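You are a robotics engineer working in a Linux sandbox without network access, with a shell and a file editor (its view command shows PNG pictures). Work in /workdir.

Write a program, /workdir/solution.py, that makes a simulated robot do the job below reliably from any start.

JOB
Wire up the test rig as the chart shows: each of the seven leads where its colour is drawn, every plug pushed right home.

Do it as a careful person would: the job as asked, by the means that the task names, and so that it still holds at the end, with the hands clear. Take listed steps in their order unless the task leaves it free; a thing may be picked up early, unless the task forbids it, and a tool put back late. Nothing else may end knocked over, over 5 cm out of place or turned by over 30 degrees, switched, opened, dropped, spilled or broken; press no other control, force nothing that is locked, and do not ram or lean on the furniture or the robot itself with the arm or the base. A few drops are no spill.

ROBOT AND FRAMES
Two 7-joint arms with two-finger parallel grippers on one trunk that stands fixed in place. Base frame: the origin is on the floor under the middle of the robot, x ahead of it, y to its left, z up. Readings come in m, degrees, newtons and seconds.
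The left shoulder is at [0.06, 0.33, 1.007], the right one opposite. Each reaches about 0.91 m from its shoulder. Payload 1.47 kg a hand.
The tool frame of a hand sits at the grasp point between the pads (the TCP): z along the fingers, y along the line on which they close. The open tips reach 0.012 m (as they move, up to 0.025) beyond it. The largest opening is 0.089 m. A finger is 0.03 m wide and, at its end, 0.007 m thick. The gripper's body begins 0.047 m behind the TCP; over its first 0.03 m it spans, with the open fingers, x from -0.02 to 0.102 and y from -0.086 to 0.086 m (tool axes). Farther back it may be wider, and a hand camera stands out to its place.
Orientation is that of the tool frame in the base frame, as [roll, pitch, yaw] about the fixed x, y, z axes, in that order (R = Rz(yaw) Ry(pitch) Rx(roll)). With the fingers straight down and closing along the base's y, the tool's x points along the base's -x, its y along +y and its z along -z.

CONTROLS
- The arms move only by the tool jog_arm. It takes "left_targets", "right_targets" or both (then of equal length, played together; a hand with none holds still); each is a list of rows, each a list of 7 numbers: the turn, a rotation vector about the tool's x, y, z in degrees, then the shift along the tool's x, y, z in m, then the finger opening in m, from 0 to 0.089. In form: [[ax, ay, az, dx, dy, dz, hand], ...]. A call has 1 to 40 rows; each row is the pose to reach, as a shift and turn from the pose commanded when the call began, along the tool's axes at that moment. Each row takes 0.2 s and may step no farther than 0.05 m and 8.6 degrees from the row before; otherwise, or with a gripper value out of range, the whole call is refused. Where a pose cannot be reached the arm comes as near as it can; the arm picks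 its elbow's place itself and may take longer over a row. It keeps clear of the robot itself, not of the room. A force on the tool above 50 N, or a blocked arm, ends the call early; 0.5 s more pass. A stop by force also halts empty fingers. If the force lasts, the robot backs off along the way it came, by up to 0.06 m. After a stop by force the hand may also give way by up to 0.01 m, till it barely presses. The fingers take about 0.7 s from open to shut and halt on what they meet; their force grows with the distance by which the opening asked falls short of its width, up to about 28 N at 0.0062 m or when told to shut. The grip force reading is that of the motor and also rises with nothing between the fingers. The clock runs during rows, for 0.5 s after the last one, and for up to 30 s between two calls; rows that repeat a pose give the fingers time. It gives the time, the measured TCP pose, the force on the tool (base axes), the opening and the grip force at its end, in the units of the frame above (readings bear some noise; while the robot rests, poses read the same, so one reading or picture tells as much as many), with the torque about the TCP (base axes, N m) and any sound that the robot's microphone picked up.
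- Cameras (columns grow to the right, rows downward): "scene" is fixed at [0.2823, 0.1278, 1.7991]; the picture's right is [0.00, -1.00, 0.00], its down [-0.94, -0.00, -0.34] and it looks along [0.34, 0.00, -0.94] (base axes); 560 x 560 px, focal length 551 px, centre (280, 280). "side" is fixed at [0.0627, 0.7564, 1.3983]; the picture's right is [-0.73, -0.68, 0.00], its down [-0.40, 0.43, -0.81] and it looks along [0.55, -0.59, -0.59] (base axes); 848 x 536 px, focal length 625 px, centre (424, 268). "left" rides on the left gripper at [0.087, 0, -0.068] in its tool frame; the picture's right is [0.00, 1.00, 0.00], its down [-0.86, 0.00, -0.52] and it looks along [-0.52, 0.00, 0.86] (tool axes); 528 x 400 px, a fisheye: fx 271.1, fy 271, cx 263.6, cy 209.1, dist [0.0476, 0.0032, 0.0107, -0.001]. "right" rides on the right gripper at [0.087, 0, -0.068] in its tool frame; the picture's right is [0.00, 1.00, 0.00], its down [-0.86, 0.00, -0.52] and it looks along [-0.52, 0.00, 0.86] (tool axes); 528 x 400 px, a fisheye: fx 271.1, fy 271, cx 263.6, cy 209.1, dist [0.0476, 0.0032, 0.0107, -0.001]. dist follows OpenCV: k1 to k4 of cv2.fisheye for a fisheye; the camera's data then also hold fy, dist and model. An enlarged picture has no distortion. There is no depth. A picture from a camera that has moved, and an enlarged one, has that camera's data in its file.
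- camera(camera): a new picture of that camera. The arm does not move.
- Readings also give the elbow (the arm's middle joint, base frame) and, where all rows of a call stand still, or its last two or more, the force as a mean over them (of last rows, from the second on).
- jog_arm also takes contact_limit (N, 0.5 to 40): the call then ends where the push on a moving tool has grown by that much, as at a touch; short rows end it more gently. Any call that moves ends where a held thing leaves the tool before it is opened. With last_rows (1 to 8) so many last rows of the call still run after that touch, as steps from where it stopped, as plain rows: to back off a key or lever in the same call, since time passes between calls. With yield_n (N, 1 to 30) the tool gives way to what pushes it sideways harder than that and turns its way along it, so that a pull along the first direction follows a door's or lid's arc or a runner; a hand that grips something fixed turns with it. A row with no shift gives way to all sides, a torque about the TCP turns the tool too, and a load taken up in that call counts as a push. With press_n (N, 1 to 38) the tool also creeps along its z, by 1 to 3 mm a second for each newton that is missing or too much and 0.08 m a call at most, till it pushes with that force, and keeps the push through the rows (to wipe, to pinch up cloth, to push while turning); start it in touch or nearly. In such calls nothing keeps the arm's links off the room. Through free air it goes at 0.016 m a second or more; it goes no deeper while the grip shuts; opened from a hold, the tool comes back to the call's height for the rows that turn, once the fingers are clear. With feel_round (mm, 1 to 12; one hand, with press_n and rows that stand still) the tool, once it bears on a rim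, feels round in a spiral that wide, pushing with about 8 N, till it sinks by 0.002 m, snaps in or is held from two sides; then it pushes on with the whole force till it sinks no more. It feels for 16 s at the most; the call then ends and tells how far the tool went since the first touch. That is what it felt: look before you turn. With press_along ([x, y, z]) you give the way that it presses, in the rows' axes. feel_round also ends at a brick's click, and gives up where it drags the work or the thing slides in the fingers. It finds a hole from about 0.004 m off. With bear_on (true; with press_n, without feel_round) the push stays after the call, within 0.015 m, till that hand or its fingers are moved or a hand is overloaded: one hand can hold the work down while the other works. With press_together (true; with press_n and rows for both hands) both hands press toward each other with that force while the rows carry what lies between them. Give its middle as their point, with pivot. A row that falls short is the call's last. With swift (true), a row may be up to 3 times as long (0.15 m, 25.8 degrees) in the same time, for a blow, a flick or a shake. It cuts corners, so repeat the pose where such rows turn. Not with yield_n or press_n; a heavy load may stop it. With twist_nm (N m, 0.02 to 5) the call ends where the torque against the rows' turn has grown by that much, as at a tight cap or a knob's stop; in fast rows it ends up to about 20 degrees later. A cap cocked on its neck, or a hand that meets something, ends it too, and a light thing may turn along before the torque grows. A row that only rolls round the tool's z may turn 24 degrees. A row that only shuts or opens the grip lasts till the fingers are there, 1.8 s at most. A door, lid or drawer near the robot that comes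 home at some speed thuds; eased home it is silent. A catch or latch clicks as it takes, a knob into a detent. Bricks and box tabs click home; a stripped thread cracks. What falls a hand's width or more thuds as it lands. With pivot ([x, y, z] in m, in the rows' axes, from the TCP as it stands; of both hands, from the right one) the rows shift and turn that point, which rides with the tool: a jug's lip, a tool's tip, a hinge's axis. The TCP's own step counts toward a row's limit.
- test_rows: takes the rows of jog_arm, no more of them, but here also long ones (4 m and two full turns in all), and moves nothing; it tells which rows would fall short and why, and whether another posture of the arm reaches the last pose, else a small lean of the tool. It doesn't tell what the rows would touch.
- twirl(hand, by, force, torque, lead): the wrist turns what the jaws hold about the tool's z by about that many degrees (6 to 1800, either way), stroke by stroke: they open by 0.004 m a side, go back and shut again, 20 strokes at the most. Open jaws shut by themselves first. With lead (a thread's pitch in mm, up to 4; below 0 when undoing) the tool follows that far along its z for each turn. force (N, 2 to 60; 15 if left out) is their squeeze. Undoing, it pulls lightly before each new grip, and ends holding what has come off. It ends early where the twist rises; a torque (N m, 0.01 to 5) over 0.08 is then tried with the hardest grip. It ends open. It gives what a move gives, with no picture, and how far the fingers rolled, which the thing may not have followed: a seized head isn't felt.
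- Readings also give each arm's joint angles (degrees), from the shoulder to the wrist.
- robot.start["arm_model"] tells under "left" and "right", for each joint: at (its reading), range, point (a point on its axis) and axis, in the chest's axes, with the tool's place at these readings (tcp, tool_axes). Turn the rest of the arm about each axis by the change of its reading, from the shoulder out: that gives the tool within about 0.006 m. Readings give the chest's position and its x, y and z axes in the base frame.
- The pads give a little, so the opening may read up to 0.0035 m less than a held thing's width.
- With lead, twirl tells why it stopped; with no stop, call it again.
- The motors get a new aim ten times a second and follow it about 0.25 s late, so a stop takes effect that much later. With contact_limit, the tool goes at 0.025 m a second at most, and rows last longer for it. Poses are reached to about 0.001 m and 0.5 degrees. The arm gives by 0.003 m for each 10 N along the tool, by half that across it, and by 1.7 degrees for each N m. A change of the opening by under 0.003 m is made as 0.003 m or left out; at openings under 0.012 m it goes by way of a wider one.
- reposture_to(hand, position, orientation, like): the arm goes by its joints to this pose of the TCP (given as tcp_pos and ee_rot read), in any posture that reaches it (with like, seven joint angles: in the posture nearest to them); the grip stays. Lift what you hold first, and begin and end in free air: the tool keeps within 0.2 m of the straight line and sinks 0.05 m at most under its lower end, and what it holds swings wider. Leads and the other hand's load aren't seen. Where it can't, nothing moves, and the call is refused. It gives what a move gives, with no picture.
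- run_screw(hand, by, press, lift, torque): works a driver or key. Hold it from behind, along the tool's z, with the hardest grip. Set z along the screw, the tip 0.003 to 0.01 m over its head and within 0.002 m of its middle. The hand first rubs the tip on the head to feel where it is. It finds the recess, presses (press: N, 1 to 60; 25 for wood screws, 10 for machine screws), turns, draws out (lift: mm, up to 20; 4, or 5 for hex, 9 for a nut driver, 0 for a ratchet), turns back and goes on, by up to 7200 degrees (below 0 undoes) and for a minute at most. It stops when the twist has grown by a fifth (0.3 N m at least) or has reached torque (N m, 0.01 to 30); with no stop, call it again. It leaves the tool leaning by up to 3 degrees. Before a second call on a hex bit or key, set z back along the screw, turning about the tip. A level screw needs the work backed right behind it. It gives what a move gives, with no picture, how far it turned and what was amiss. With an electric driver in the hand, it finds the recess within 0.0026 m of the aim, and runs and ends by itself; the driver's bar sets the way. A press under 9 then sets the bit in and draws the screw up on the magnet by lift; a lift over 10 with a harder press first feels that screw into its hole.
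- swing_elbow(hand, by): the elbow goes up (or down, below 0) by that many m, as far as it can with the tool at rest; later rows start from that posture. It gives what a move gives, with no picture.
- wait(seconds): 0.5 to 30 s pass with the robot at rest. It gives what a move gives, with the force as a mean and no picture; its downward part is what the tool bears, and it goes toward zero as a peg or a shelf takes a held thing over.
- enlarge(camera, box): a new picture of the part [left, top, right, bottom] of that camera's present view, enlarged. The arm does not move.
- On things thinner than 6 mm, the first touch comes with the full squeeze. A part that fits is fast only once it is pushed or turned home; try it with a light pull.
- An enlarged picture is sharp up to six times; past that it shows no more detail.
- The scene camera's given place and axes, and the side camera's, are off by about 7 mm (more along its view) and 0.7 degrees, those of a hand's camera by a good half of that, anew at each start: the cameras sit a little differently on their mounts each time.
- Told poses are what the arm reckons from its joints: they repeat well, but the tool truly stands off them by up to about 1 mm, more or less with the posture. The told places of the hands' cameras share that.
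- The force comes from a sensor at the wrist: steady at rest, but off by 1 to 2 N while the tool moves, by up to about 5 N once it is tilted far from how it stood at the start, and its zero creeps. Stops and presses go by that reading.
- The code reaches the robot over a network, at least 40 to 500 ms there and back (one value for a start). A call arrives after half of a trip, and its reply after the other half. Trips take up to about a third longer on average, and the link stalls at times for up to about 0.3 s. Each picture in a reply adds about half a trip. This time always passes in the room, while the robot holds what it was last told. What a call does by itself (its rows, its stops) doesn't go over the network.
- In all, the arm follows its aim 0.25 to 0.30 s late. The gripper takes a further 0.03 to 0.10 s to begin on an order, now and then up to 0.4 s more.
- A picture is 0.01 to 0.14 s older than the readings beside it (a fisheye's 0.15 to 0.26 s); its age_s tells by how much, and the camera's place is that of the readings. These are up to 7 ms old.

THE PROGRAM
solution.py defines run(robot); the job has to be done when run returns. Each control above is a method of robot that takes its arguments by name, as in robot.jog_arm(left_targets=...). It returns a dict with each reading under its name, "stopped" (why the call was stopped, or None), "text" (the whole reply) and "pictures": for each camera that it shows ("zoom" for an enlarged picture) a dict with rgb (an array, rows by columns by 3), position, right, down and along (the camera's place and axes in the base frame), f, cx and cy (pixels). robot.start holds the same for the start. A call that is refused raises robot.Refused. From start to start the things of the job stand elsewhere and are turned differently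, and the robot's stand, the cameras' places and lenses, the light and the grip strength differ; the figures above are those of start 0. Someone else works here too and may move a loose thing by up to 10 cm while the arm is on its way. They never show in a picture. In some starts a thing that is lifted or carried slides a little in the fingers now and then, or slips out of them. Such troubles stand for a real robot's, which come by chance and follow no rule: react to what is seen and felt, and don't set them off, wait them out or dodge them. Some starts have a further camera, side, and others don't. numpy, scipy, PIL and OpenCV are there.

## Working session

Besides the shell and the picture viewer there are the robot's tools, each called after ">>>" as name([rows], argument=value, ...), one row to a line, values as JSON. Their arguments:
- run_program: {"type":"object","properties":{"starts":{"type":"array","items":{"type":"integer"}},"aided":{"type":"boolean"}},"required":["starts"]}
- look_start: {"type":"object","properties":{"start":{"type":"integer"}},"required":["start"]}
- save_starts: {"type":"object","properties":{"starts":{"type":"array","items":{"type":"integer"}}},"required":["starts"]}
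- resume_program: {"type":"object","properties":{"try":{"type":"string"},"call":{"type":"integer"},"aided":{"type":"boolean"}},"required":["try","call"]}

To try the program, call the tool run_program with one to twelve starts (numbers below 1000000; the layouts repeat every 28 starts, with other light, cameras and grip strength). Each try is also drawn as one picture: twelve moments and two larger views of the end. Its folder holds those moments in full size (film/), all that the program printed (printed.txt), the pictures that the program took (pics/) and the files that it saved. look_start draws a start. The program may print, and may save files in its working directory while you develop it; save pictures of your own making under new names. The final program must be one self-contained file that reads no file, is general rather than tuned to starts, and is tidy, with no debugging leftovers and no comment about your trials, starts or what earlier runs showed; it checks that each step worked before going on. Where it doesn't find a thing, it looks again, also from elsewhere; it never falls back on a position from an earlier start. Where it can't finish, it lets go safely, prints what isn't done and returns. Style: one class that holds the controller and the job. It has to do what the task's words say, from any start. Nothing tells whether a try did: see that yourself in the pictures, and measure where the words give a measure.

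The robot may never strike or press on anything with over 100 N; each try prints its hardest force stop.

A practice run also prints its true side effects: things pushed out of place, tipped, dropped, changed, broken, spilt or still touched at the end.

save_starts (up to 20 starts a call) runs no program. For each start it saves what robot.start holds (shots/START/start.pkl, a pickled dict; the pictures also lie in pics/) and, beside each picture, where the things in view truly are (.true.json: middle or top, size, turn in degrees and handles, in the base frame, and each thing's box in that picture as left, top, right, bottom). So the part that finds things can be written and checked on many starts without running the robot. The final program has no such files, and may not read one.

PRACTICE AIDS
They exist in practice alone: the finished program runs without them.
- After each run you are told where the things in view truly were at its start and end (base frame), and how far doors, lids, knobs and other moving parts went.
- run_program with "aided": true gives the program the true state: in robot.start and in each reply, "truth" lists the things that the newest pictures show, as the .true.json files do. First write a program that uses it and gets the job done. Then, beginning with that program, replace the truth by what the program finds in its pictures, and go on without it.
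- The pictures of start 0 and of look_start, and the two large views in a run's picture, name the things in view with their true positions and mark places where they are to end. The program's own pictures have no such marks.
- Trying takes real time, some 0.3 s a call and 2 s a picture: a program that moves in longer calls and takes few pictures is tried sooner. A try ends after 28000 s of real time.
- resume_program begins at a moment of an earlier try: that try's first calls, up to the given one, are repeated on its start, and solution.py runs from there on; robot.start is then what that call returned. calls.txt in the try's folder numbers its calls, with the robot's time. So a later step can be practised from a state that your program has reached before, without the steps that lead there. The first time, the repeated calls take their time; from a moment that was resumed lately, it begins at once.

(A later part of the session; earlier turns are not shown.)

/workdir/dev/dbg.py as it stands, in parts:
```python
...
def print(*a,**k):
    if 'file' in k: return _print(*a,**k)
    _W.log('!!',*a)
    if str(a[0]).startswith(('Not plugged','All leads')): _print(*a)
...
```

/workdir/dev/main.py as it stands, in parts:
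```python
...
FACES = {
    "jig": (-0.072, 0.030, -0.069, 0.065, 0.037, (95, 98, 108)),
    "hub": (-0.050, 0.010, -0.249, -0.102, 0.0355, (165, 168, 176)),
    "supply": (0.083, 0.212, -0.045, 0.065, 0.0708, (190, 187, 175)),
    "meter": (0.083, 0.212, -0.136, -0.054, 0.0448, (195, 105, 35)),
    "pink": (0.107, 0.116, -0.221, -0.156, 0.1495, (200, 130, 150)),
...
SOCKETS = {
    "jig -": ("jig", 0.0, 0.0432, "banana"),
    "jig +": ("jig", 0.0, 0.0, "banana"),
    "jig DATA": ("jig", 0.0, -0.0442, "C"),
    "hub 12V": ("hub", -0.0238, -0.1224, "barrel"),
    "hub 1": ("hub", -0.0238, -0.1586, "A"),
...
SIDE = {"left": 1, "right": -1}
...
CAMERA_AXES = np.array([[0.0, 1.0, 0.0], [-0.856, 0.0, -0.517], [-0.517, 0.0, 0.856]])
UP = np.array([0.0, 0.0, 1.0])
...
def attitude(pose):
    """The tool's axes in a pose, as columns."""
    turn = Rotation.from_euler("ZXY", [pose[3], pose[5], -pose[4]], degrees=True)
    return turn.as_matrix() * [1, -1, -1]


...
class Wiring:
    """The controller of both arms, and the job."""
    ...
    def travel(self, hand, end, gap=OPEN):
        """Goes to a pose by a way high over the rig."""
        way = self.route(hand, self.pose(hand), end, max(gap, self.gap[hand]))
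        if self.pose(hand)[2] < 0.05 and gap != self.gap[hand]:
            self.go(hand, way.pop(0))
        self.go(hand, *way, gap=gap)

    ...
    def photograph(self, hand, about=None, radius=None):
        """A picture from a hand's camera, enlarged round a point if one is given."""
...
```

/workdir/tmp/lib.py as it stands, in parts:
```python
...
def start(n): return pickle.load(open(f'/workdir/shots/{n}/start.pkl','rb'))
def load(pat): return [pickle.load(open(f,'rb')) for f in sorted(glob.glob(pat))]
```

```bash
cd /workdir && sed -n 860,1400p solution.py
```

```text
        self.fingers(hand, width + 0.01)
        clear = self.pose(hand) - [*0.025 * attitude(put)[:, 2], 0, 0, 0]
        self.move(hand, clear, raised(clear, 0.03), step=0.015)
        return True

    def nudge(self, hand, plug, tries):
        """Drags a plug into the open with the shut fingers on its back; False if there is no way to."""
        kind, place = plug["kind"], plug["place"]
        forward, sideways = heading(plug["yaw"])
        table, litter, ways, drags = self.obstacles(), self.litter(plug["view"], plug), [], []
        body = np.array([along * forward + across * sideways
                         for along in (-0.012, 0.012, 0.028) for across in (-0.002, 0.002)])
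        for angle in range(-120, 121, 30):
            way = 0.035 * heading(plug["yaw"] + angle)[0]
            x, y, _ = (place + body[:, None] + np.linspace(0.3 * way, way, 5)).T
            if ((self.height(self.ground, x, y) <= place[2]) & (self.height(self.ground, x, y) >= 0)).all():
                x, y, _ = (place + way + body[:, None] + 0.025 * np.array([sideways, -sideways])).T
                crowding = (3 * (self.height(self.ground, x, y) > 0).mean()
                            + 1000 * self.clutter(plug["view"], litter, place + way, plug["yaw"], kind))
                ways.append((abs(angle) / 150 + self.whim(tries) + crowding, way))
        for (cost, way), turn, lean, roll, aside in product(
                ways, (0, 90, 180, 270), (0, -15, 15), (0, -12, 12), (0, 0.35, -0.35, 0.7, -0.7)):
            pose = np.array([0, 0, 0, self.hand_yaw(hand, plug["yaw"] + turn), lean, roll], float)
            spots = self.outline(0) @ attitude(pose).T
            sole = spots[spots[:, 2] < spots[:, 2].min() + 0.0005]
            offset = aside * max(np.ptp(sole @ sideways) / 2, 0.004)
            pose[:3] = place + offset * sideways + PLUGS[kind][1] * UP - sole.mean(0)
            end = pose + [*way, 0, 0, 0]
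            if self.fits(hand, pose, 0, table) and self.fits(hand, end, 0, table):
                askew = abs(lean) / 40 + abs(roll) / 20 + abs(aside) + abs(pose[3]) / 500
                caught = self.rests_on(plug, litter, raised(pose, -0.002), 0)[1]
                drags.append((cost + self.whim(tries) + askew + np.sqrt(caught) / 3, pose, end))
        for _, pose, end in sorted(drags, key=lambda drag: drag[0])[:30:3]:
            if self.can_follow(hand, [raised(pose, 0.06), pose, end]):
                self.travel(hand, raised(pose, 0.02), 0)
                met = self.touch_down(hand, pose, -0.006)
                self.move(hand, raised(pose, met - 0.0013), raised(end, met - 0.0013), step=0.0015,
                          contact_limit=12)
                self.go(hand, raised(self.pose(hand), 0.05))
                return True
        return False

    # ---------------------------------------------------------------- measuring a plug in the fingers

    @staticmethod
    def silhouette(kind, roll, slope, step):
        """Masks of an upright plug's body, its metal and the whole, with the tip in their middle."""
        width, thickness, length, tip = PLUGS[kind]
        turn = Rotation.from_euler("z", roll, degrees=True)
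        body = turn.apply(list(product((-thickness / 2, thickness / 2), (-width / 2, width / 2),
                                       (tip, tip + length))))
        rim = np.array([heading(yaw)[0] for yaw in range(0, 360, 30)])
        metal = turn.apply(rim * (*TIPS[kind][::-1], 0) / 2)
        parts = [body, np.vstack([metal + 0.001 * UP, metal + tip * UP]),
                 np.vstack([0.0037 * rim + (tip + length) * UP, 0.0028 * rim + (tip + length + 0.008) * UP])]
        size = np.rint(np.array([0.016, 0.064]) / step).astype(int)
        mask, masks = np.zeros(2 * size + 1, np.uint8), []
        for part in parts:
            flat = (part[:, ::2] - part[:, 1:2] * slope) / step + size
            cv2.fillConvexPoly(mask, cv2.convexHull(np.rint(flat[:, ::-1]).astype(np.int32)), 1)
            masks.append(mask.astype(np.float32))
        return masks[0], masks[1] - masks[0], masks[2]

    def fit_held(self, picture, pose, gap, colour, kind, rolls, expected, reach):
        """The score, lean, tip and roll of the plug whose outline fits a picture of the fingers best."""
        step, eye, fits = 0.00025, picture["position"], []
        u, v = mesh(-0.036, 0.022, -reach - 0.013, 0.025, step)
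        table, wanted = self.table[picture["hand"]], np.array(TINTS.get(colour, (-0.07, 0.15)))
        for lean in np.arange(28, min(expected + 15, 80), 2):
            axes = attitude(pose) @ attitude([0, 0, 0, 0, lean, 0]).T
            plane = pose[:3] + points(u, 0, v) @ axes.T
            sight = (pose[:3] - 0.02 * UP - eye) @ axes
            image = cv2.GaussianBlur(shades(sample(picture, plane)), (0, 0), 1.2)
            near, both = (self.hidden(eye, eye + far * (plane[::4, ::4] - eye), pose, gap).astype(np.uint8)
                          for far in (1, 2))
            disc = np.ones((3, 3), np.uint8)
            blind = cv2.dilate(near, disc) | cv2.morphologyEx(both, cv2.MORPH_GRADIENT, disc)
            shown = 1 - blind.repeat(4, 0).repeat(4, 1)[:len(u), :len(u.T)]
            light, tint = image[..., 0] - table[0], image[..., 1:] - table[1:]
            unlikeness = np.linalg.norm(tint - wanted, axis=-1) / (0.2 + 0.45 * np.linalg.norm(wanted))
            like = ramp(unlikeness, 1, 0.5)
            like *= {"black": ramp(light, -0.3, -0.7), "white": ramp(light, -1.05, -0.7)}.get(colour, 1)
            bare = ramp(np.linalg.norm(tint, axis=-1), 0.3, 0.15) * ramp(abs(light + 0.65), 0.6, 0.35)
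            unlike = [((1 - part) * shown).astype(np.float32) for part in (like, bare)]
            edges = []
            for axis, window in enumerate(((13, 1), (1, 7))):
                change = np.linalg.norm(cv2.blur(np.gradient(image, axis=axis), window), axis=-1)
                edges.append(((change / (change + 0.012) - 0.4) * shown).astype(np.float32))
            for roll in rolls:
                body, metal, whole = self.silhouette(kind, roll, sight[::2] / sight[1], step)
                score = sum(cv2.filter2D(edge, -1, np.maximum(*(abs(np.gradient(mask, axis=axis))
                                                                for mask in (body, whole))),
                                         borderType=cv2.BORDER_CONSTANT) for axis, edge in enumerate(edges))
                for wrong, mask in zip(unlike, (body / 0.006, metal / 0.003)):
                    score -= cv2.filter2D(wrong, -1, mask * step, borderType=cv2.BORDER_CONSTANT)
                score[(u < -0.02) | (u > 0.002) | (abs(v + reach) > 0.009)] = -np.inf
                cell = np.unravel_index(score.argmax(), score.shape)
                fits.append((score[cell] * step - 0.00015 * min(abs(lean - expected), 14),
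                             lean, np.array([u[cell], 0, v[cell]]), roll))
        return max(fits, key=lambda fit: fit[0])

    def gauge(self, hand, socket):
        """Shows the held plug to the other hand's camera, and tells how it sits in the fingers.

        That is the lean at which it hangs upright, the way from the toe to its tip, and its roll.
        """
        side, kind = SIDE[hand], SOCKETS[socket][3]
        x, y = (0.02, 0.145) if self.tether(socket) else (max(-0.01, 0.49 - self.origin[0]), 0.195)
        pose = np.array([x, MIDDLE + y * side, 0.215, -12 * side, 55, 0])
        if self.pose(hand)[4] < 0:
            # Tipping the hand over by the joints keeps the wrist from flipping as it straightens.
            self.travel(hand, pose - [0, 0, 0, 0, 50, 0], 0)
            if not self.reposture(hand, pose, LEANING):
                self.reposture(hand, pose, [*self.state[hand + "_joint angles"][:3], *LEANING[3:]])
        if self.pose(hand)[4] < 50 or np.linalg.norm((self.pose(hand) - pose)[:3]) > 0.01:
            self.travel(hand, pose, 0)
        pose, gap = self.pose(hand), self.state[hand + "_finger_gap"]
        rolls = self.rolls(hand, kind)
        if not rolls:
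            raise RuntimeError("the plug has slipped")
        picture = self.placed(self.photograph(OTHER[hand], pose[:3] - 0.02 * UP, 0.055))
        lean, reach = self.hold[0], self.hold[1] + PLUGS[kind][3]
        score, lean, tip, roll = self.fit_held(picture, pose, gap, COLOURS[socket], kind, rolls, lean, reach)
        if score < 0.0105 or tip[0] > -0.0005:
            raise RuntimeError("the plug is not held well")
        return lean, tip, roll

    def rolls(self, hand, kind):
        """How a plug may be rolled between the fingers, going by their opening."""
        width, thickness = PLUGS[kind][:2]
        gap, corner = self.state[hand + "_finger_gap"], np.degrees(np.arctan2(thickness, width))
        diagonal = np.hypot(width, thickness)
        for across, rolls in ((width, [0]), (thickness, [90]), (diagonal, [corner, -corner])):
            if abs(gap - across) < 0.0012:
                return rolls
        return []

    # ---------------------------------------------------------------- plugging in

    def tether(self, socket):
        """The socket in which the other end of this socket's lead stands, or None."""
        return next((name for name in LEADS[COLOURS[socket]] if name in self.filled), None)

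    def slant_pose(self, hand, plug, behind=0.028, slant=SLANTS[0]):
        """The pose that grips a lying plug to push it in, with the toe that far behind its front."""
        toe = plug["place"] + (PLUGS[plug["kind"]][2] / 2 - behind) * heading(plug["yaw"])[0]
        return np.array([*toe, self.hand_yaw(hand, plug["yaw"]), -slant, 0])

    def socket_pose(self, hand, socket, lean, tip, roll, tries=0, tilts=(0,)):
        """The pose in which the tip of a held plug touches a socket, or None if there is no room."""
        width, thickness, _, length = PLUGS[SOCKETS[socket][3]]
        table = self.obstacles(margin=False, plugs=0.032 if roll == 90 else 0.045)
        outline = self.outline(thickness if roll == 90 else width)
        yaws = (*np.roll((0, 15, -15), tries), 30, -30) if width == thickness else (-roll, 180 - roll)
        for tilt, yaw in product(tilts, yaws):
            toe = self.sockets[socket] - Rotation.from_euler("ZY", [yaw, tilt], degrees=True).apply(tip)
            pose = np.array([*toe, yaw, lean - tilt, 0])
            if (abs(yaw) <= 90 and self.in_reach(hand, pose, 0.015)
                    and self.clearance(raised(pose, -0.4 * length), outline, table) > 0):
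                return pose
        return None

    def reach_for(self, hand, pose, gap, highest):
        """Lowers the open fingers round a plug; returns how far above the pose they come to rest."""
        self.travel(hand, raised(pose, 0.025), gap)
        met = self.touch_down(hand, pose)
        if met > highest:
            raise RuntimeError("something lies under the fingers")
        return met

    def square_up(self, hand, kind, slant):
        """Grips a plug anew from the side till it no longer jams corner to corner."""
        width = PLUGS[kind][0]
        for roll in (12, -12):
            if len(self.rolls(hand, kind)) < 2:
                return
            askew = slant + [*0.008 * heading(slant[3])[0], 0, 0, roll]
            self.fingers(hand, width + 0.01)
            self.go(hand, raised(slant, 0.007), raised(askew, 0.009))
            self.touch_down(hand, raised(askew, 0.003))
            self.fingers(hand, self.fingers(hand, 0) + 0.0015)
            self.go(hand, raised(slant, 0.004))
            self.touch_down(hand, slant)
            self.fingers(hand, 0)

    def let_go(self, hand):
        """Opens the fingers a little and lifts them clear."""
        self.fingers(hand, max(self.state[hand + "_finger_gap"], 0.012) + 0.008)
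        self.move(hand, raised(self.pose(hand), 0.05))

    def shove(self, hand, *shifts):
        """Shifts the gripping hand on from its last aim; returns the force that it then meets."""
        axes = attitude(self.pose(hand))
        rows = [[0, 0, 0, *(shift @ axes).tolist(), 0] for shift in (*shifts, shifts[-1])]
        self.call("jog_arm", **{hand + "_targets": rows})
        return self.force(hand)

    def force(self, hand):
        """The force on a hand, in the rig's frame."""
        return np.array(self.state[hand + "_wrist_force"]) @ self.axes

    def plumb(self, hand):
        """The way to aim for a push straight down, since the arm creeps forward under load."""
        return 0.25 * heading(self.pose(hand)[3])[0] - UP

    def bear_down(self, hand, socket, zero, engaged=False):
        """Pushes harder step by step till the plug snaps in, bears on the rim or is stuck, and eases off.

        Returns how low the hand came under load, and whether the plug is home. It is if it gave
        way as it snapped in, which it does not with a cable under it.
        """
        start, home = self.pose(hand)[:3], self.snapped
        leap = -1 if "phone" in socket else 0.00165 if SOCKETS[socket][3] in ("A", "C") else 0.0025
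        firm = 24 if engaged and "phone" not in socket else 19
        for _ in range(16):
            force, moved = self.force(hand) - zero, self.pose(hand)[:3] - start
            if force[2] > (firm if (engaged or moved[2] < -0.0007) and not self.snapped else 11.5):
                break
            snapped = self.snapped
            step = 0.0025 * (self.plumb(hand) if force[2] > 1.5 else -UP)
            drift = moved - np.clip(moved, -0.001, 0.001)
            force = self.shove(hand, step + (0.0003 * force - drift) * (1 - UP)) - zero
            if self.snapped and not snapped:
                home = force[2] < 14.5 or moved[2] + start[2] - self.pose(hand)[2] > leap
            if moved[2] < -0.022:
                break
        lowest, snapped = self.pose(hand)[2], self.snapped
        self.ease_off(hand)
        if self.snapped and not snapped:
            home = lowest - self.pose(hand)[2] > leap - 0.001
        return lowest, home

    def ease_off(self, hand):
        """Takes the load off a hand and leaves it in light touch."""
        self.move(hand, raised(self.pose(hand), -0.003), step=0.001, contact_limit=1)

    def peck(self, hand, socket, mouth, zero):
        """Feels for the hole by setting the tip down here and there, never dragging it, and pushes.

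        Returns how deep the plug went, and whether it is home.
        """
        guess = np.median(self.misses[hand], axis=0)
        met = self.move(hand, raised(mouth, -0.004), step=0.001, contact_limit=2)
        if not met and SOCKETS[socket][3] != "banana":
            return 0, False
        start, plumb = self.pose(hand), self.plumb(hand)
        aim = free = np.zeros(3)
        rim, spacing = start[2], 0.0009 if SOCKETS[socket][3] in ("A", "C") else 0.0016
        spots = [spacing * np.array([x + y % 2 / 2, 0.87 * y, 0]) for x, y in product(range(-4, 5), repeat=2)]
        spots.sort(key=lambda spot: np.hypot(spot[0], 1.2 * spot[1]))
        for index, spot in enumerate(spots[:37 if "phone" in socket else 19]):
< truncated 22 characters >t + (rim - start[2]) * UP
            way = [spot + 0.003 * plumb, spot + 0.0055 * plumb]
            if index:
                descent = [spot + rise * UP for rise in (0.003, 0.002, 0.0007, 0)]
                way = [free, free + 0.003 * UP, *descent, *way]
            force = self.shove(hand, *(point - aim for point in way)) - zero
            aim, free, height = way[-1], spot, self.pose(hand)[2]
            if rim - height > 0.0006 or force[2] < 2:
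                aside = self.pose(hand)[1] - mouth[1]
                lowest, home = self.bear_down(hand, socket, zero)
                if home:
                    self.misses[hand].append(guess + (spot[0], aside))
                if self.snapped or height - lowest > 0.0007:
                    return rim - lowest, home
                aim = free = (self.pose(hand) - start)[:3]
                rim = self.pose(hand)[2]
            elif index:
                rim = max(rim, height)
        self.ease_off(hand)
        return 0, False

    def approach(self, hand, socket, over):
        """Carries a plug to a pose over its socket, with the elbow clear of the robot's body."""
        if socket in LEAD_INS and not self.tether(socket):
            way = [np.array([*place, over[2] + 0.012, 0, 48, 0]) for place in LEAD_INS[socket]]
            self.go(hand, *way, over, step=0.03)
        else:
            self.travel(hand, over, 0)
        if over[0] < 0.05 and self.state[hand + "_elbow"][2] < self.state["chest position"][2] + 0.2:
            self.call("swing_elbow", hand=hand, by=0.2)

    def sweep(self, hand, mouth, tries):
        """Pushes cables away from a socket, with the held plug's tip just above the face."""
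        heights = []
        for ahead in (0.012, -0.012):
            spot = mouth + [ahead, 0, 0, 0, 0, 0]
            self.move(hand, raised(spot, 0.009), step=0.008)
            heights.append(self.touch_down(hand, spot))
            self.move(hand, raised(spot, 0.009), step=0.008)
        middle = raised(mouth, min(heights) + 0.0008)
        angles = np.radians(np.arange(0, 361, 30) + 180 * tries)
        ring = [middle + [0.022 * np.cos(angle), 0.009 * np.sin(angle), 0, 0, 0, 0] for angle in angles]
        self.move(hand, raised(middle, 0.008), middle, *ring, step=0.005, contact_limit=4)
        self.move(hand, raised(self.pose(hand), 0.01), raised(mouth, 0.01), step=0.008)

    def push_in(self, hand, socket, mouth, tries):
        """Pushes the gripped plug home from over its socket; tells whether it snapped in."""
        place, kind = self.sockets[socket], SOCKETS[socket][3]
        forward, sideways = heading(mouth[3])
        mouth = mouth + [*np.median(self.misses[hand], axis=0), 0, 0, 0, 0]
        self.approach(hand, socket, raised(mouth, 0.03))
        if tries and "phone" not in socket:
            self.sweep(hand, mouth, tries)
        if self.move(hand, raised(mouth, 0.005), step=0.005, contact_limit=4):
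            return False
        self.snapped, zero = False, self.force(hand)
        depth, home = self.peck(hand, socket, mouth, zero)
        toe = place - 0.012 * forward + 0.032 * UP + ((self.pose(hand)[:3] - place) @ sideways) * sideways
        firm = np.array([*toe, mouth[3], 60, 0])
        if 0.0025 < depth < PLUGS[kind][3] + 0.004 and not home:
            # A new grip is straighter, and high enough to keep the fingertips off any cable.
            blocked = self.snapped
            self.fingers(hand, self.state[hand + "_finger_gap"] + 0.004)
            self.move(hand, raised(firm, 0.004), step=0.005)
            self.fingers(hand, 0)
            self.hold = 60, 0.033
            home = not blocked and self.bear_down(hand, socket, zero, engaged=True)[1]
        if self.snapped and not home:
            # Where sweeping twice has changed nothing, it is the hand that leans on a cable.
            self.doubts[socket] += 1
            home = self.doubts[socket] > 2
        if home:
            self.filled[socket] = firm
        return home

    @staticmethod
    def way_out(pose):
        """Poses that draw the hand off a standing plug and out from under its cable."""
        back = heading(pose[3])[0]
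        return [pose + [*out * back + up * UP, 0, lean, 0]
                for out, up, lean in ((0.028, 0.015, -10), (0.065, 0.125, -35))]

    def release(self, hand, pose):
        """Lets go of a standing plug."""
        self.fingers(hand, max(self.state[hand + "_finger_gap"], 0.008) + 0.007)
        self.move(hand, *self.way_out(pose), step=0.02)

    def pull_out(self, hand):
        """Draws the gripped plug out; the pop that this may make is no other plug's."""
        suspects = self.suspects
        self.move(hand, raised(self.pose(hand), 0.03), step=0.005)
        self.suspects = suspects

    def hoist(self, hand):
        """Lifts the held lead clear and lowers it so that its far end comes to lie out on the table."""
        pose = self.pose(hand)
        high = self.station(0.53, pose[1] - MIDDLE, 0.5, 0, 60)
        out = np.array([-0.02, MIDDLE + 0.36 * SIDE[hand], 0.5, 0, 30, 0])
        if not self.move(hand, raised(pose, 0.12), high, out, step=0.01, contact_limit=7):
            self.move(hand, raised(out, -0.22), step=0.02)

    def deliver(self, hand, socket, slant):
        """Plugs in what the hand holds; if that fails, lays it down in the given pose."""
        trouble = "the plug did not go in"
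        try:
            if COLOURS[socket] in self.astray and not self.tether(socket):
                self.gauge(hand, socket)
                self.hoist(hand)
                self.astray.remove(COLOURS[socket])
            for tries in range(3):
                mouth = self.socket_pose(hand, socket, *self.gauge(hand, socket), tries, (0, 4, 8))
                if mouth is None or abs(mouth[3]) > 30 and not self.can_follow(
                        hand, self.route(hand, self.pose(hand), mouth, 0)):
                    raise RuntimeError("the plug sits badly in the fingers")
                if self.push_in(hand, socket, mouth, tries):
                    break
                self.pull_out(hand)
        except RuntimeError as error:
            trouble = str(error)
        if socket in self.filled:
            self.release(hand, self.filled[socket])
            return
        if self.state[hand + "_finger_gap"] > 0.001:
            over = raised(slant, 0.04) - [*0.02 * heading(slant[3])[0], 0, 0, 0]
            self.move(hand, *self.route(hand, self.pose(hand), over, 0), raised(slant, 0.025))
            self.touch_down(hand, slant)
        raise RuntimeError(trouble)

    def take(self, hand, plug, socket, tries):
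        """Grips a plug where it lies and plugs it in; False if there is no room for that."""
        kind, (_, thickness, _, tip) = SOCKETS[socket][3], PLUGS[plug["kind"]]
        if plug["kind"].split()[0] != kind:
            return False
        roll, gap = 0 if plug["kind"] == kind else 90, PLUGS[kind][0] + 0.01
        litter, lowest = self.litter(plug["view"], plug), PLUGS[kind][1] - 0.007
        flat = kind in ("A", "C") and not roll
        # The fingers must end above the socket; they can reach down past the front of a phone.
        holds = [(slant, 0.022 if flat and "phone" in socket and slant > 20
                  else 0.03 * np.cos(np.radians(slant)) + (0.0005 if flat else 0.002))
                 for slant in np.roll(SLANTS, -tries - (flat and "phone" not in socket))]
        if roll:
            # A plug on edge goes in from the side, where the hand has to pass over other plugs.
            holds.append((36, 0.027))
        if kind == "banana" and tries % 4 == 2:
            # A grip far forward avoids a cable that curls round the plug's tail.
            holds.insert(0, (SLANTS[0], 0.02))
        for slant, behind in holds:
            grip = self.slant_pose(hand, plug, behind, slant)
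            mouth = self.socket_pose(hand, socket, 90 - slant, [-thickness / 2, 0, -behind - tip], roll)
            if (mouth is not None and self.fits(hand, grip, gap, self.obstacles())
                    and all(self.rests_on(plug, litter, grip, opening)[0] < lowest
                            for opening in (gap - 0.006, gap + 0.002))
                    and self.can_follow(hand, [raised(grip, 0.06), grip, raised(grip, 0.1)])):
                break
        else:
            return False
        met = self.reach_for(hand, grip, gap, thickness - 0.0055)
        self.fingers(hand, 0)
        self.square_up(hand, kind, raised(grip, met))
        if not self.rolls(hand, kind):
            raise RuntimeError("the fingers do not hold the plug alone")
        self.hold = 90 - slant, behind
        self.deliver(hand, socket, grip)
        return True

    def regrip(self, hand, socket):
        """Grips the plug that stands in a socket, or finds that it has gone."""
        pose, kind = self.filled[socket], SOCKETS[socket][3]
        near, far = self.way_out(pose)
        self.rest(hand)
        self.travel(hand, far, PLUGS[kind][0] + 0.01)
        self.go(hand, near, pose, step=0.02)
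        if self.fingers(hand, 0) < 0.005:
            del self.filled[socket]
        if not self.rolls(hand, kind):
            self.release(hand, pose)
            raise RuntimeError("no plug was to be gripped in the socket")

    def press_again(self, hand, socket):
        """Makes sure that a plug which may have been pulled loose is home."""
        self.snapped = False
        self.regrip(hand, socket)
        self.bear_down(hand, socket, self.force(hand), engaged=True)
        self.release(hand, self.filled[socket])

    def lay_anew(self, hand, socket):
        """Pulls a plug, lays the far end of its lead out on the table and plugs it in again."""
        self.regrip(hand, socket)
        del self.filled[socket]
        self.pull_out(hand)
        self.hoist(hand)
        self.hold = 60, 0.032
        self.deliver(hand, socket, np.array([-0.04, MIDDLE + 0.3 * SIDE[hand], 0, -30 * SIDE[hand], -30, 0]))

    # ---------------------------------------------------------------- the job

    def attempt(self, hand, what, action, *arguments):
        """Runs a step; where it fails, says so and frees the hand."""
        try:
            return action(hand, *arguments)
        except (RuntimeError, self.robot.Refused) as trouble:
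            print(f"{what}: {trouble}")
            self.let_go(hand)
            return True

    def work_on(self, hand, socket, used):
        """Plugs in a loose end, or moves it if it lies badly; False if it is not to be found or had."""
        self.rest(hand)
        colour, tether = COLOURS[socket], self.sockets[self.tether(socket) or socket]
        kinds = {SOCKETS[name][3] for name in LEADS[colour] if name not in self.filled}
        wide, plugs = self.find_plugs(hand, colour, kinds, SOCKETS[socket][3])
        plugs.sort(key=lambda plug: (plug["kind"] not in kinds, SIDE[hand] * plug["place"][1]))
        means = {"take": lambda plug, tries: self.take(hand, plug, socket, tries),
                 "shift": lambda plug, tries: self.shift(hand, plug, wide, tether, tries),
                 "nudge": lambda plug, tries: self.nudge(hand, plug, tries)}
        flat = plugs and plugs[0]["kind"] in kinds
        order = ("take", "shift", "nudge") if flat else ("shift", "take", "nudge")
        ranks = {name: used.count(name) // 2 for name in order}
        ranks["take"] = 99 * (used[-2:] == ["take", "take"])
        # An end that lies close to the rig is dealt with before the other end drags it even closer,
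        # but of two ends side by side it is the outer one that can make room.
        close = 0.205
        if len(plugs) > 1 and adjacent(*plugs[:2]) and used.count("shift") % 2 == 0:
            plugs.sort(key=lambda plug: -SIDE[hand] * plug["place"][1])
            close = 0
        for name, plug in sorted(product(order, plugs), key=lambda choice: (
                ranks[choice[0]], abs(choice[1]["place"][1] - MIDDLE) > close)):
            used.append(name)
            if means[name](plug, used.count(name) - 1):
                return True
            used.pop()
        return False

    def mend(self, hand, colour=None):
        """After a pop, presses this hand's plugs again till it finds the loose one, this colour first."""
        own = [name for arm, sockets in STAGES for name in sockets if arm == hand]
        for name in sorted(own, key=lambda name: COLOURS[name] != colour):
            if name in self.suspects and name in self.filled:
                self.suspects.remove(name)
                self.attempt(hand, f"{COLOURS[name]} in {name}", self.press_again, name)
                if self.snapped or name not in self.filled:
                    self.suspects = set()

    def fill(self, hand, socket, used):
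        """Tries one means after another to get the right plug into a socket."""
        colour, tether = COLOURS[socket], self.tether(socket)
        for _ in range(9):
            if self.state["clock"] > PATIENCE:
                return
            acted = self.attempt(hand, f"{colour} to {socket}", self.work_on, socket, used)
            self.mend(hand, colour)
            if socket in self.filled or self.tether(socket) != tether:
                return
            if not acted:
                break
        if not tether:
            self.astray.add(colour)
        elif "phone" not in tether:
            used.append("lay anew")
            self.attempt(hand, f"{colour} lead", self.lay_anew, tether)
            self.mend(hand, colour)

    def wire(self, hand, sockets):
        """Fills sockets lead by lead, while the other hand's camera looks on."""
        side, rounds, used = SIDE[hand], Counter(), {name: [] for name in sockets}
        self.travel(OTHER[hand], np.array([0, MIDDLE - 0.155 * side, 0.25, 90 * side, 65, 0]))
        self.mend(hand)
        while waiting := [name for name in sockets if name not in self.filled and rounds[name] < 3]:
            socket = min((name for name in waiting if COLOURS[name] == COLOURS[waiting[0]]),
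                         key=lambda name: rounds[name])
            rounds[socket] += 1
            self.fill(hand, socket, used[socket])

    def run(self):
        """Does the job, going back to whatever is left over, and says what is not done."""
        try:
            self.survey()
            for hand, sockets in STAGES * 3:
                if any(name not in self.filled or name in self.suspects for name in sockets):
                    self.attempt(hand, f"{hand} side", self.wire, sockets)
                    for arm in SIDE:
                        self.attempt(arm, "going aside", self.rest)
        except (RuntimeError, self.robot.Refused) as trouble:
            print(f"Stopped: {trouble}")
        missing = [name for name in SOCKETS if name not in self.filled]
        print("Not plugged in: " + ", ".join(missing) if missing else "All leads are plugged in.")


def run(robot):
    Wiring(robot).run()
```

```bash
cd /workdir && ls dev tmp | head -150 && cat dev/dbg.py | head -150; tail -5 runs/050_start87/calls.txt; grep -c . runs/050_start87/calls.txt
```

```text
dev:
base.py
dbg.py
dbg_v3.py
e1.py
e2.py
e3.py
e4.py
e5.py
e6.py
e7.py
main.py
main_v1.py
main_v10.py
main_v2.py
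main_v3.py
main_v4.py
main_v5a.py
main_v5b.py
main_v6.py
main_v7.py
main_v8.py
main_v9.py
main_v9b.py
mkexp.py
x1.py
x10.py
x11.py
x12.py
x13.py
x14.py
x15.py
x16.py
x2.py
x3.py
x4.py
x5.py
x6.py
x7.py
x8.py
x9.py

tmp:
a.png
a1.py
a10.py
a11.py
a12.py
a13.py
a2.py
a3.py
a4.py
a5.py
a6.py
a7.py
a8.py
a9.py
b.png
c1.pkl
c1.py
c2.py
cat.py
e1.py
e10.py
e2.py
e50.py
e51.py
e52.py
e53.py
e8.py
e9.py
ed.py
ev.py
ev.sh
exp_rp.py
exp_see.py
exp_sw.py
fe.py
fe2.py
g1.py
g1_last.pkl
g1_v6.pkl
g1_v8.pkl
g2.py
g3.py
g4.py
g5.py
g6.py
g6.txt
hist.py
hv.py
ik2.py
ikt.py
jv.py
late.py
lg.py
lg.sh
lib.py
lt.py
m.png
m0.png
m1.png
m2.png
m3.png
mk.py
mo.py
mont.py
o.txt
obs.pkl
ov.py
ph.py
pk.py
pl.py
pv.py
pz.py
q1.py
r1.py
rigf.py
rigs.pkl
s1.py
s2.py
see.json
sm.py
sn.py
t1.py
t10.py
t11.py
t12.py
t2.py
t3.py
t4.py
t5.py
t6.py
t7.py
t8.py
t9.py
test_edge.py
tr.py
tri.py
us.py
w1.py
w2.py
w3.py
wl.py
zs.py


import time as _time, pickle as _pickle, traceback as _tb, sys as _sys
def _callers(n=8):
    f=_sys._getframe(2); out=[]
    while f and len(out)<n: out.append(f.f_code.co_name); f=f.f_back
    return out
CAP=3200
SKIP=()
class Dbg(Wiring):
    def __init__(s, robot):
        s.f=open('log.txt','w'); s.n=0; s.k=0; s.t0=_time.time(); s.tag='survey'
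        super().__init__(robot)
    def log(s,*a):
        with np.printoptions(precision=4,suppress=True,linewidth=200): print(*a,file=s.f,flush=True)
    def call(s,name,**kw):
        if _time.time()-s.t0>CAP: raise KeyError('time cap')
        who=[f for f in _callers() if f not in('move','go','call','travel','attempt')][:2]
        try: r=super().call(name,**kw)
        except Exception as e: s.log('  REFUSED',name,who,e); raise
        s.n+=1
        h=kw.get('hand') or kw.get('camera') or ('left' if 'left_targets' in kw else 'right')
        if name in('camera','enlarge') or h not in SIDE:
            s.truth=r.get('truth'); return r
        p=s.pose(h)
        extra=[l for l in r['text'].split('\n') if not l.startswith(('clock','left_','right_','chest','left joints','right joints'))]
        s.log(f"  {s.n} t={r.get('clock'):.0f} {'<'.join(who)} {h[0]} [{p[0]*1e3:.1f} {p[1]*1e3:.1f} {p[2]*1e3:.1f} | {p[3]:.0f} {p[4]:.1f} {p[5]:.0f}] F={s.state[h+'_wrist_force']} gap={s.state[h+'_finger_gap']*1e3:.1f} q={[round(x) for x in s.state[h+'_joint angles']]+[round(s.state[h+'_elbow'][2],2)]}",*[e[:170] for e in extra if not e.startswith('stops so far')])
        return r
    def can_follow(s,hand,way):
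        tr=s.robot.test_rows; txt=['refused']
        class R:
            Refused=s.robot.Refused
            def test_rows(_,**k):
                r=tr(**k); txt[0]=r['text']; return r
        real,s.robot=s.robot,R()
        try: ok=super().can_follow(hand,way)
        finally: s.robot=real
        s.n+=1
        if not ok: s.log('  cannot follow',np.round(way[-1],2),txt[0][txt[0].find('(row'):][:70])
        return ok
    def photograph(s,hand,about=None,radius=None,tag=None):
        p=super().photograph(hand,about,radius); s.k+=1
        tag=tag or _callers()[0]
        d={k:v for k,v in p.items() if k!='rgb'}
        d.update(table=s.table,origin=s.origin,rig_axes=s.axes,mount=s.mount[hand],about=about,job=s.tag,filled=set(s.filled),truth=getattr(s,'truth',None),png=cv2.imencode('.png',p['rgb'])[1])
        _pickle.dump(d,open(f'p{s.k:03d}_{tag}.pkl','wb')); s.log(f'  pic {s.k} {tag}')
        return p
    def survey(s):
        super().survey(); s.log('RIG',s.origin,np.degrees(np.arctan2(s.axes[1,0],s.axes[0,0])),s.mount)
    def detect(s,*a):
        r=super().detect(*a)
        s.log('  detect',*[f"({p['place'][0]*1e3:.0f},{p['place'][1]*1e3:.0f},{p['place'][2]*1e3:.0f} {p['yaw']} {p['kind'][:3].replace(' o','e')} {p['score']:.2f})" for p in r]); return r
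    def _m(s,name,hand,plug,*a):
        s.log('>>',name,plug['kind'],np.round(plug['place']*1e3),plug['yaw'])
        r=getattr(super(),name)(hand,plug,*a)
        if not r: s.log('   no way')
        return r
    def take(s,*a): return s._m('take',*a)
    def shift(s,*a): return s._m('shift',*a)
    def nudge(s,*a): return s._m('nudge',*a)
    def wire(s,hand,sockets):
        if hand not in SKIP: return super().wire(hand,sockets)
    def press_again(s,*a):
        s.log('>> press_again',a[1]); s.trace=[]; s.mouth=s.filled[a[1]]; s.zero=np.zeros(3)
        try: return super().press_again(*a)
        finally: s.log('  AGAIN',' '.join(s.trace))
    def lay_anew(s,*a): s.log('>> lay_anew',a[1]); return super().lay_anew(*a)
    def work_on(s,hand,socket,used):
        colour=COLOURS[socket]
        if s.tag!=(colour,socket) or not used:
            s.tag=(colour,socket); s.log('==',colour,socket,'call',s.n,'real',round(_time.time()-s.t0))
        _pickle.dump({k:v for k,v in s.__dict__.items() if k in('origin','axes','mount','gap','yaw','filled','joints','n','k','misses','table')},open(f'state_{s.n:04d}.pkl','wb'))
        if not hasattr(s,'lensed'): s.lensed=1; _pickle.dump(s.lens,open('lens.pkl','wb'))
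        return super().work_on(hand,socket,used)
    def fit_held(s,picture,pose,gap,colour,kind,rolls,expected,reach):
        _pickle.dump((pose,gap,kind,rolls,expected,reach),open(f'p{s.k:03d}_gauge.arg','wb'))
        r=super().fit_held(picture,pose,gap,colour,kind,rolls,expected,reach); tr=''
        c0=pose[:3]+attitude(pose)@attitude([0,0,0,0,r[1],0]).T@(r[2]+[0,0,(PLUGS[kind][2]+PLUGS[kind][3])/2])
        for x in s.truth or []:
            c=(np.array(x['centre'])-s.origin)@s.axes if 'plug' in x['name'] else 9
            if np.linalg.norm(c-pose[:3])<0.04: tr=f"true tilt {x['tilt']} vs {abs(r[1]-pose[4]):.0f} err {np.round((c0-c)*1e3,1)}"
        s.log(f'  held {r[0]*1e3:.0f} lean {r[1]:.0f}/{expected:.0f} tip {r[2][0]*1e3:.1f} {r[2][2]*1e3:.1f} roll {r[3]:.0f}',tr)
        return r
    def shove(s,hand,*a):
        lg=s.log; s.log=lambda *a:None; sn=s.snapped
        try: F=super().shove(hand,*a)
        finally: del s.log
        d=(s.pose(hand)[:3]-s.mouth[:3])*1e3; F0=F-s.zero
        s.trace.append((f"({d[0]:.1f},{d[1]:.1f})" if len(a)>1 or (s.snapped and not sn) or F0[2]>18 else '')+f"{-d[2]:.1f}:{F0[2]:.0f}"+('*' if s.snapped and not sn else ''))
        return F
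    def force(s,hand):
        F=super().force(hand)
        if _callers()[0]=='push_in': s.zero=F
        return F
    def push_in(s,hand,socket,mouth,tries):
        s.mouth=mouth; s.trace=[]
        try: ok=super().push_in(hand,socket,mouth,tries)
        finally: s.log('  PUSH',socket,f'L{mouth[4]:.0f}','OK' if socket in s.filled else 'FAIL',' '.join(s.trace),'miss',np.round(s.misses[hand][-1]*1e3,1))
        return ok
    def ease_off(s,hand):
        s.trace.append('|'); return super().ease_off(hand)
_print=print
def print(*a,**k):
    if 'file' in k: return _print(*a,**k)
    _W.log('!!',*a)
    if str(a[0]).startswith(('Not plugged','All leads')): _print(*a)
def run(robot):
    global _W
    _W=w=Dbg(robot)
    try: w.run()
    except Exception: w.log(_tb.format_exc()); _print(_tb.format_exc()[-60:])
    w.log('END real',round(_time.time()-w.t0))
def _truth(w,h,pt=None):
    w.call('camera',camera=h); P=w.pose(h)[:3] if pt is None else pt
    for t in w.truth or []:
        c=(np.array(t['centre'])-w.origin)@w.axes if 'plug' in t['name'] else 9
        if np.linalg.norm(c-P)<0.035: return f"rel {np.round((c-P)*1e3,1)} z {t['centre'][2]} tilt {t['tilt']}"
def _heard(r): return ' '.join(l[7:] for l in r['text'].split('\n') if l.startswith('heard'))
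def _went(r): return ' '.join(l[l.find('['):] for l in r['text'].split('\n') if 'went' in l)
642 1110.5 s jog_arm
643 1114.9 s reposture_to
644 1115.1 s test_rows
645 1118.0 s jog_arm
646 1118.9 s reposture_to
646
```

```bash
cd /workdir && ls shots | head -50 | tr '\n' ' '; python3 - <<'EOF'
import json,glob,pickle
f=sorted(glob.glob('/workdir/shots/3/pics/*scene.true.json') or glob.glob('/workdir/shots/*/pics/*scene.true.json'))[0]
print(f)
for t in json.load(open(f)): print({k:v for k,v in t.items() if k!='box'})
EOF
cat dev/x16.py | head -60
```

```text
0 1 10 11 12 13 14 15 16 17 18 19 2 20 21 22 23 24 25 26 27 3 4 5 6 7 8 9 /workdir/shots/3/pics/000_scene.true.json
def shove(w,h,shifts):
    A=attitude(w.pose(h))
    return w.call('jog_arm',**{h+'_targets':[[0,0,0,*np.array(s)@A,0] for s in shifts]})
def curve(w,h,home,tip,step=0.0015):
    w.move(h,raised(home,tip+0.002),step=0.004); w.move(h,raised(home,tip+0.001)); zero=np.array(w.state[h+'_wrist_force']); w.snapped=False
    out=[]; F=np.zeros(3); fw=heading(home[3])[0]; last=0
    for i in range(26):
        d=w.pose(h)-home
        s=np.array([*F[:2]*0.0003,-step])+0.25*step*fw*(F[2]>1.5)
        shove(w,h,[s]*2); F=(np.array(w.state[h+'_wrist_force'])-zero)@w.axes; d=w.pose(h)-home
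        out.append(f"{(tip-d[2])*1e3:.1f}:{F[2]:.0f}"+('*' if w.snapped and not last else '')); last=w.snapped
        if F[2]>(24 if not w.snapped else 19): break
    w.move(h,raised(w.pose(h),-0.003),step=0.001,contact_limit=1)
    return ' '.join(out)+f" | lat {np.round(d[:2]*1e3,1)} {np.round(F[:2],1)} rest {(tip-(w.pose(h)-home)[2])*1e3:.1f}"
def exp(w):
    h='right'; w.yaw[h]=w.pose(h)[3]
    log=w.log; w.log=lambda *a:None
    w.rest('left'); w.travel(h,np.array([-0.05,-0.2,0.2,0,50,0]))
    for S in ['jig DATA','hub 1','hub 12V','jig +']:
        place=w.sockets[S]; kind=SOCKETS[S][3]; W_,T_,L_,tip=PLUGS[kind]
        firm=np.array([*place+[0.011,0,0.030],0,60,0]); near,far=w.way_out(firm)
        w.travel(h,far,W_+0.008); w.go(h,near,firm,step=0.02); w.move(h,firm); w.fingers(h,0); home=w.pose(h)
        w.move(h,raised(home,0.012+tip),step=0.004)
        log(S,curve(w,h,home,tip,0.0015 if tip<0.012 else 0.002),_truth(w,h))
        w.fingers(h,W_+0.007); w.go(h,*w.way_out(w.pose(h)),step=0.02)
    place=w.sockets['hub 1']; g=np.array([*place+[0,0.009,0.027],90,45,0]); near,far=w.way_out(g)
    w.travel(h,far,0.02); w.go(h,near,g,step=0.02); w.move(h,g); log(w.fingers(h,0)); home=w.pose(h); del w.filled['hub 1']
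    w.move(h,raised(home,0.03),step=0.004)
    for yaw in (-90,90):
        p3=w.sockets['hub 3']; m=np.array([*p3+(home[:3]-place)*[np.sign(yaw),np.sign(yaw),1],yaw,45,0])
        w.travel(h,raised(m,0.03),0); w.move(h,raised(m,0.012)); w.snapped=False
        r=w.call('jog_arm',right_targets=[[0]*7]*3,press_n=24,feel_round=4,press_along=(-attitude(m)[2]).tolist())
        log(yaw,_went(r),w.snapped,np.round((w.pose(h)-m)*1e3,1)[:3],_truth(w,h))
        w.move(h,raised(w.pose(h),-0.003),step=0.001,contact_limit=1); w.move(h,raised(w.pose(h),0.03),step=0.004)Traceback (most recent call last):
  File "<stdin>", line 4, in <module>
AttributeError: 'str' object has no attribute 'items'
```

```bash
cd /workdir && python3 - <<'EOF'
import json,glob,pickle
f=sorted(glob.glob('/workdir/shots/3/pics/*scene.true.json'))[0]
d=json.load(open(f)); print(d.keys())
for k,v in d.items():
    if isinstance(v,list):
        for t in v: print({a:b for a,b in t.items() if a!='box'} if isinstance(t,dict) else t)
    else: print(k,v)
EOF
cat dev/mkexp.py; ls runs/048_start*/state_0*.pkl | head -3; ls -d runs/*_start3 runs/*_start31 runs/*_start59 2>/dev/null
```

```text
dict_keys(['time_s', 'things'])
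time_s 0.0
{'name': 'black lead', 'centre': [0.647, 0.22, 0.753], 'corners': [[0.548, 0.213, 0.756], [0.557, 0.18, 0.756], [0.73, 0.228, 0.752], [0.727, 0.25, 0.752]], 'top_z': 0.756}
{'name': 'black plug', 'centre': [0.518, 0.205, 0.756], 'size': [0.012, 0.012, 0.048], 'yaw': -76.0, 'tilt': 90, 'foot_top_z': [0.75, 0.762]}
{'name': 'black plug', 'centre': [0.527, 0.172, 0.756], 'size': [0.012, 0.012, 0.048], 'yaw': -76.0, 'tilt': 90, 'foot_top_z': [0.75, 0.762]}
{'name': 'red lead', 'centre': [0.627, 0.261, 0.753], 'corners': [[0.544, 0.274, 0.756], [0.526, 0.245, 0.756], [0.712, 0.267, 0.752], [0.712, 0.291, 0.752]], 'top_z': 0.756}
{'name': 'red plug', 'centre': [0.518, 0.29, 0.756], 'size': [0.012, 0.012, 0.048], 'yaw': -122.0, 'tilt': 90, 'foot_top_z': [0.75, 0.762]}
{'name': 'red plug', 'centre': [0.5, 0.261, 0.756], 'size': [0.012, 0.012, 0.048], 'yaw': -122.0, 'tilt': 90, 'foot_top_z': [0.75, 0.762]}
{'name': 'yellow lead', 'centre': [0.546, 0.354, 0.753], 'corners': [[0.448, 0.341, 0.756], [0.631, 0.334, 0.752], [0.63, 0.363, 0.752], [0.45, 0.375, 0.756]], 'top_z': 0.756}
{'name': 'yellow plug', 'centre': [0.419, 0.377, 0.756], 'size': [0.012, 0.012, 0.048], 'yaw': -93.0, 'tilt': 90, 'foot_top_z': [0.75, 0.762]}
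{'name': 'yellow plug', 'centre': [0.418, 0.343, 0.756], 'size': [0.012, 0.012, 0.048], 'yaw': -93.0, 'tilt': 90, 'foot_top_z': [0.75, 0.762]}
{'name': 'grey lead', 'centre': [0.635, 0.481, 0.753], 'corners': [[0.533, 0.467, 0.756], [0.548, 0.436, 0.756], [0.725, 0.493, 0.752], [0.718, 0.515, 0.752]], 'top_z': 0.756}
{'name': 'grey plug', 'centre': [0.51, 0.455, 0.756], 'size': [0.012, 0.012, 0.038], 'yaw': -64.0, 'tilt': 90, 'foot_top_z': [0.75, 0.762]}
{'name': 'grey plug', 'centre': [0.525, 0.425, 0.756], 'size': [0.012, 0.012, 0.038], 'yaw': -64.0, 'tilt': 90, 'foot_top_z': [0.75, 0.762]}
{'name': 'white lead', 'centre': [0.592, -0.204, 0.752], 'corners': [[0.488, -0.208, 0.754], [0.501, -0.239, 0.754], [0.683, -0.206, 0.752], [0.678, -0.18, 0.752]], 'top_z': 0.755}
{'name': 'white plug', 'centre': [0.466, -0.22, 0.754], 'size': [0.017, 0.009, 0.035], 'yaw': -62.0, 'tilt': 90, 'foot_top_z': [0.75, 0.759]}
{'name': 'white plug', 'centre': [0.482, -0.25, 0.754], 'size': [0.013, 0.008, 0.03], 'yaw': -62.0, 'tilt': 90, 'foot_top_z': [0.75, 0.758]}
{'name': 'blue lead', 'centre': [0.455, -0.228, 0.757], 'corners': [[0.346, -0.198, 0.755], [0.526, -0.27, 0.753], [0.538, -0.238, 0.755], [0.346, -0.198, 0.755]], 'top_z': 0.767}
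"""mkexp.py state.pkl exp.py : builds solution.py that resumes with the given state and runs exp(w)"""
import sys,pickle,base64,zlib,numpy as np
st=pickle.load(open(sys.argv[1],'rb'))
import os
if 'lens' not in st: st['lens']=pickle.load(open(os.path.dirname(sys.argv[1])+'/lens.pkl','rb'))
if isinstance(st['filled'],set): st['filled']=dict.fromkeys(st['filled'])
for h in st['lens']:
    st['lens'][h]=dict(st['lens'][h],rgb=np.zeros_like(st['lens'][h]['rgb']))
blob=base64.b64encode(zlib.compress(pickle.dumps(st))).decode()
src=open('/workdir/dev/main.py').read()+open('/workdir/dev/dbg.py').read()+open(sys.argv[2]).read()
src+=f'''
BLOB="{blob}"
def run(robot):
    import base64,zlib
    st=_pickle.loads(zlib.decompress(base64.b64decode(BLOB)))
    robot.start=dict(robot.start,pictures=st['lens'],arm_model={{h:dict(point=st['joints'][h]) for h in SIDE}})
    global _W
    _W=w=Dbg(robot); w.__dict__.update(st)
    try: exp(w)
    except Exception: w.log(_tb.format_exc()); print(_tb.format_exc()[-600:])
    w.log('END real',round(_time.time()-w.t0))
'''
open('/workdir/solution.py','w').write(src)
runs/048_start56/state_0042.pkl
runs/048_start56/state_0070.pkl
runs/048_start56/state_0087.pkl
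runs/010_start3
runs/021_start3
runs/023_start3
runs/027_start3
runs/028_start3
runs/029_start3
runs/035_start3
runs/047_start31
runs/049_start3
```

```bash
cd /workdir && cat > tmp/mkinspect.py <<'EOF'
import pickle, sys, numpy as np
st = pickle.load(open(f'/workdir/shots/{int(sys.argv[1]) % 28}/start.pkl', 'rb'))
joints = {h: np.array(st['arm_model'][h]['point']).tolist() for h in ('left', 'right')}
src = open('/workdir/dev/main.py').read() + f'''
JOINTS = {joints}
def run(robot):
    pics = {{h: robot.camera(camera=h)["pictures"][h] for h in SIDE}}
    r = robot.camera(camera="scene")
    things = r["truth"]["things"] if isinstance(r["truth"], dict) else r["truth"]
    robot.start = dict(robot.start, pictures=pics, arm_model={{h: dict(point=JOINTS[h]) for h in SIDE}})
    w = Wiring(robot)
    low = lambda n: np.array(min((t for t in things if t["name"] == n), key=lambda t: t["centre"][2])["centre"])
    a, b = low("yellow plug"), low("grey plug")
    yaw = np.arctan2(*(b - a)[1::-1]) - np.arctan2(-0.1224, -0.0238)
    w.origin = np.array([a[0], a[1], 0.75]); w.axes = Rotation.from_euler("z", yaw).as_matrix()
    print(w.origin, np.degrees(yaw))
    for t in things:
        if "plug" in t["name"]: print(t["name"], t["centre"], t["tilt"])
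    w.filled = dict.fromkeys(SOCKETS)
    w.yaw = {{"left": -90, "right": 90}}
    def shot(name, tag):
        p = w.photograph("right", w.sockets[name] + 0.012 * UP, 0.035)
        cv2.imwrite(f"insp_{{tag}}_{{name.replace(' ', '_')}}.png", p["rgb"][..., ::-1])
    w.travel("right", np.array([0.06, -0.36, 0.17, 60, 50, 0]))
    for name in ("pink phone", "purple phone"): shot(name, "a")
    w.travel("right", np.array([-0.03, -0.31, 0.10, 70, 25, 0]))
    for name in ("hub 3", "hub 2"): shot(name, "b")
    w.travel("right", np.array([-0.10, -0.17, 0.12, 0, 45, 0]))
    for name in ("hub 3", "hub 2", "hub 1", "pink phone"): shot(name, "c")
    w.travel("right", np.array([-0.10, -0.06, 0.12, 0, 45, 0]))
    for name in ("jig DATA", "hub 12V"): shot(name, "d")
'''
open('/workdir/solution.py', 'w').write(src)
EOF
python3 tmp/mkinspect.py 87 && python3 - <<'EOF'
import sys; sys.path.insert(0,'/workdir/dev')
import numpy as np, main as m
for pose in ([0.06, -0.36, 0.17, 60, 50, 0],[-0.03, -0.31, 0.10, 70, 25, 0],[-0.10, -0.17, 0.12, 0, 45, 0],[-0.10, -0.06, 0.12, 0, 45, 0]):
    pose=np.array(pose,float); A=m.attitude(pose); c=pose[:3]+A@(m.CAMERA-m.TOE); ax=m.CAMERA_AXES@A.T
    print(np.round(c,3), np.round(ax[2],2))
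    for n,(f,x,y,k) in m.SOCKETS.items():
        if n in ('pink phone','purple phone','hub 3','hub 2','jig DATA'):
            d=np.array([x,y,m.FACES[f][4]])-c; s=ax@d
            print('   ',n,'dist',round(np.linalg.norm(d),3),'elev',round(np.degrees(np.arcsin(-d[2]/np.linalg.norm(d)))),'ang',np.round(np.degrees(np.arctan2(s[:2],s[2]))))
EOF
```

```text
[ 0.048 -0.382  0.285] [ 0.16  0.28 -0.95]
    jig DATA dist 0.421 elev 36 ang [-33. -28.]
    hub 2 dist 0.32 elev 51 ang [-29.  -8.]
    hub 3 dist 0.301 elev 56 ang [-27.  -2.]
    pink phone dist 0.244 elev 34 ang [-12. -37.]
    purple phone dist 0.259 elev 31 ang [  9. -39.]
[-0.021 -0.286  0.215] [-0.04 -0.1  -0.99]
    jig DATA dist 0.301 elev 36 ang [-22. -59.]
    hub 2 dist 0.201 elev 63 ang [-11. -32.]
    hub 3 dist 0.188 elev 72 ang [ -7. -22.]
    pink phone dist 0.177 elev 22 ang [ 61. -71.]
    purple phone dist 0.229 elev 16 ang [ 74. -72.]
[-0.115 -0.17   0.237] [ 0.24  0.   -0.97]
    jig DATA dist 0.262 elev 50 ang [-30. -16.]
    hub 2 dist 0.222 elev 65 ang [  6. -10.]
    hub 3 dist 0.229 elev 62 ang [ 15. -10.]
    pink phone dist 0.243 elev 21 ang [  8. -55.]
    purple phone dist 0.314 elev 16 ang [ 14. -60.]
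[-0.115 -0.06   0.237] [ 0.24  0.   -0.97]
    jig DATA dist 0.231 elev 60 ang [ -4. -16.]
    hub 2 dist 0.258 elev 51 ang [ 32. -10.]
    hub 3 dist 0.278 elev 46 ang [ 38. -10.]
    pink phone dist 0.275 elev 19 ang [ 43. -55.]
    purple phone dist 0.346 elev 15 ang [ 44. -60.]
```

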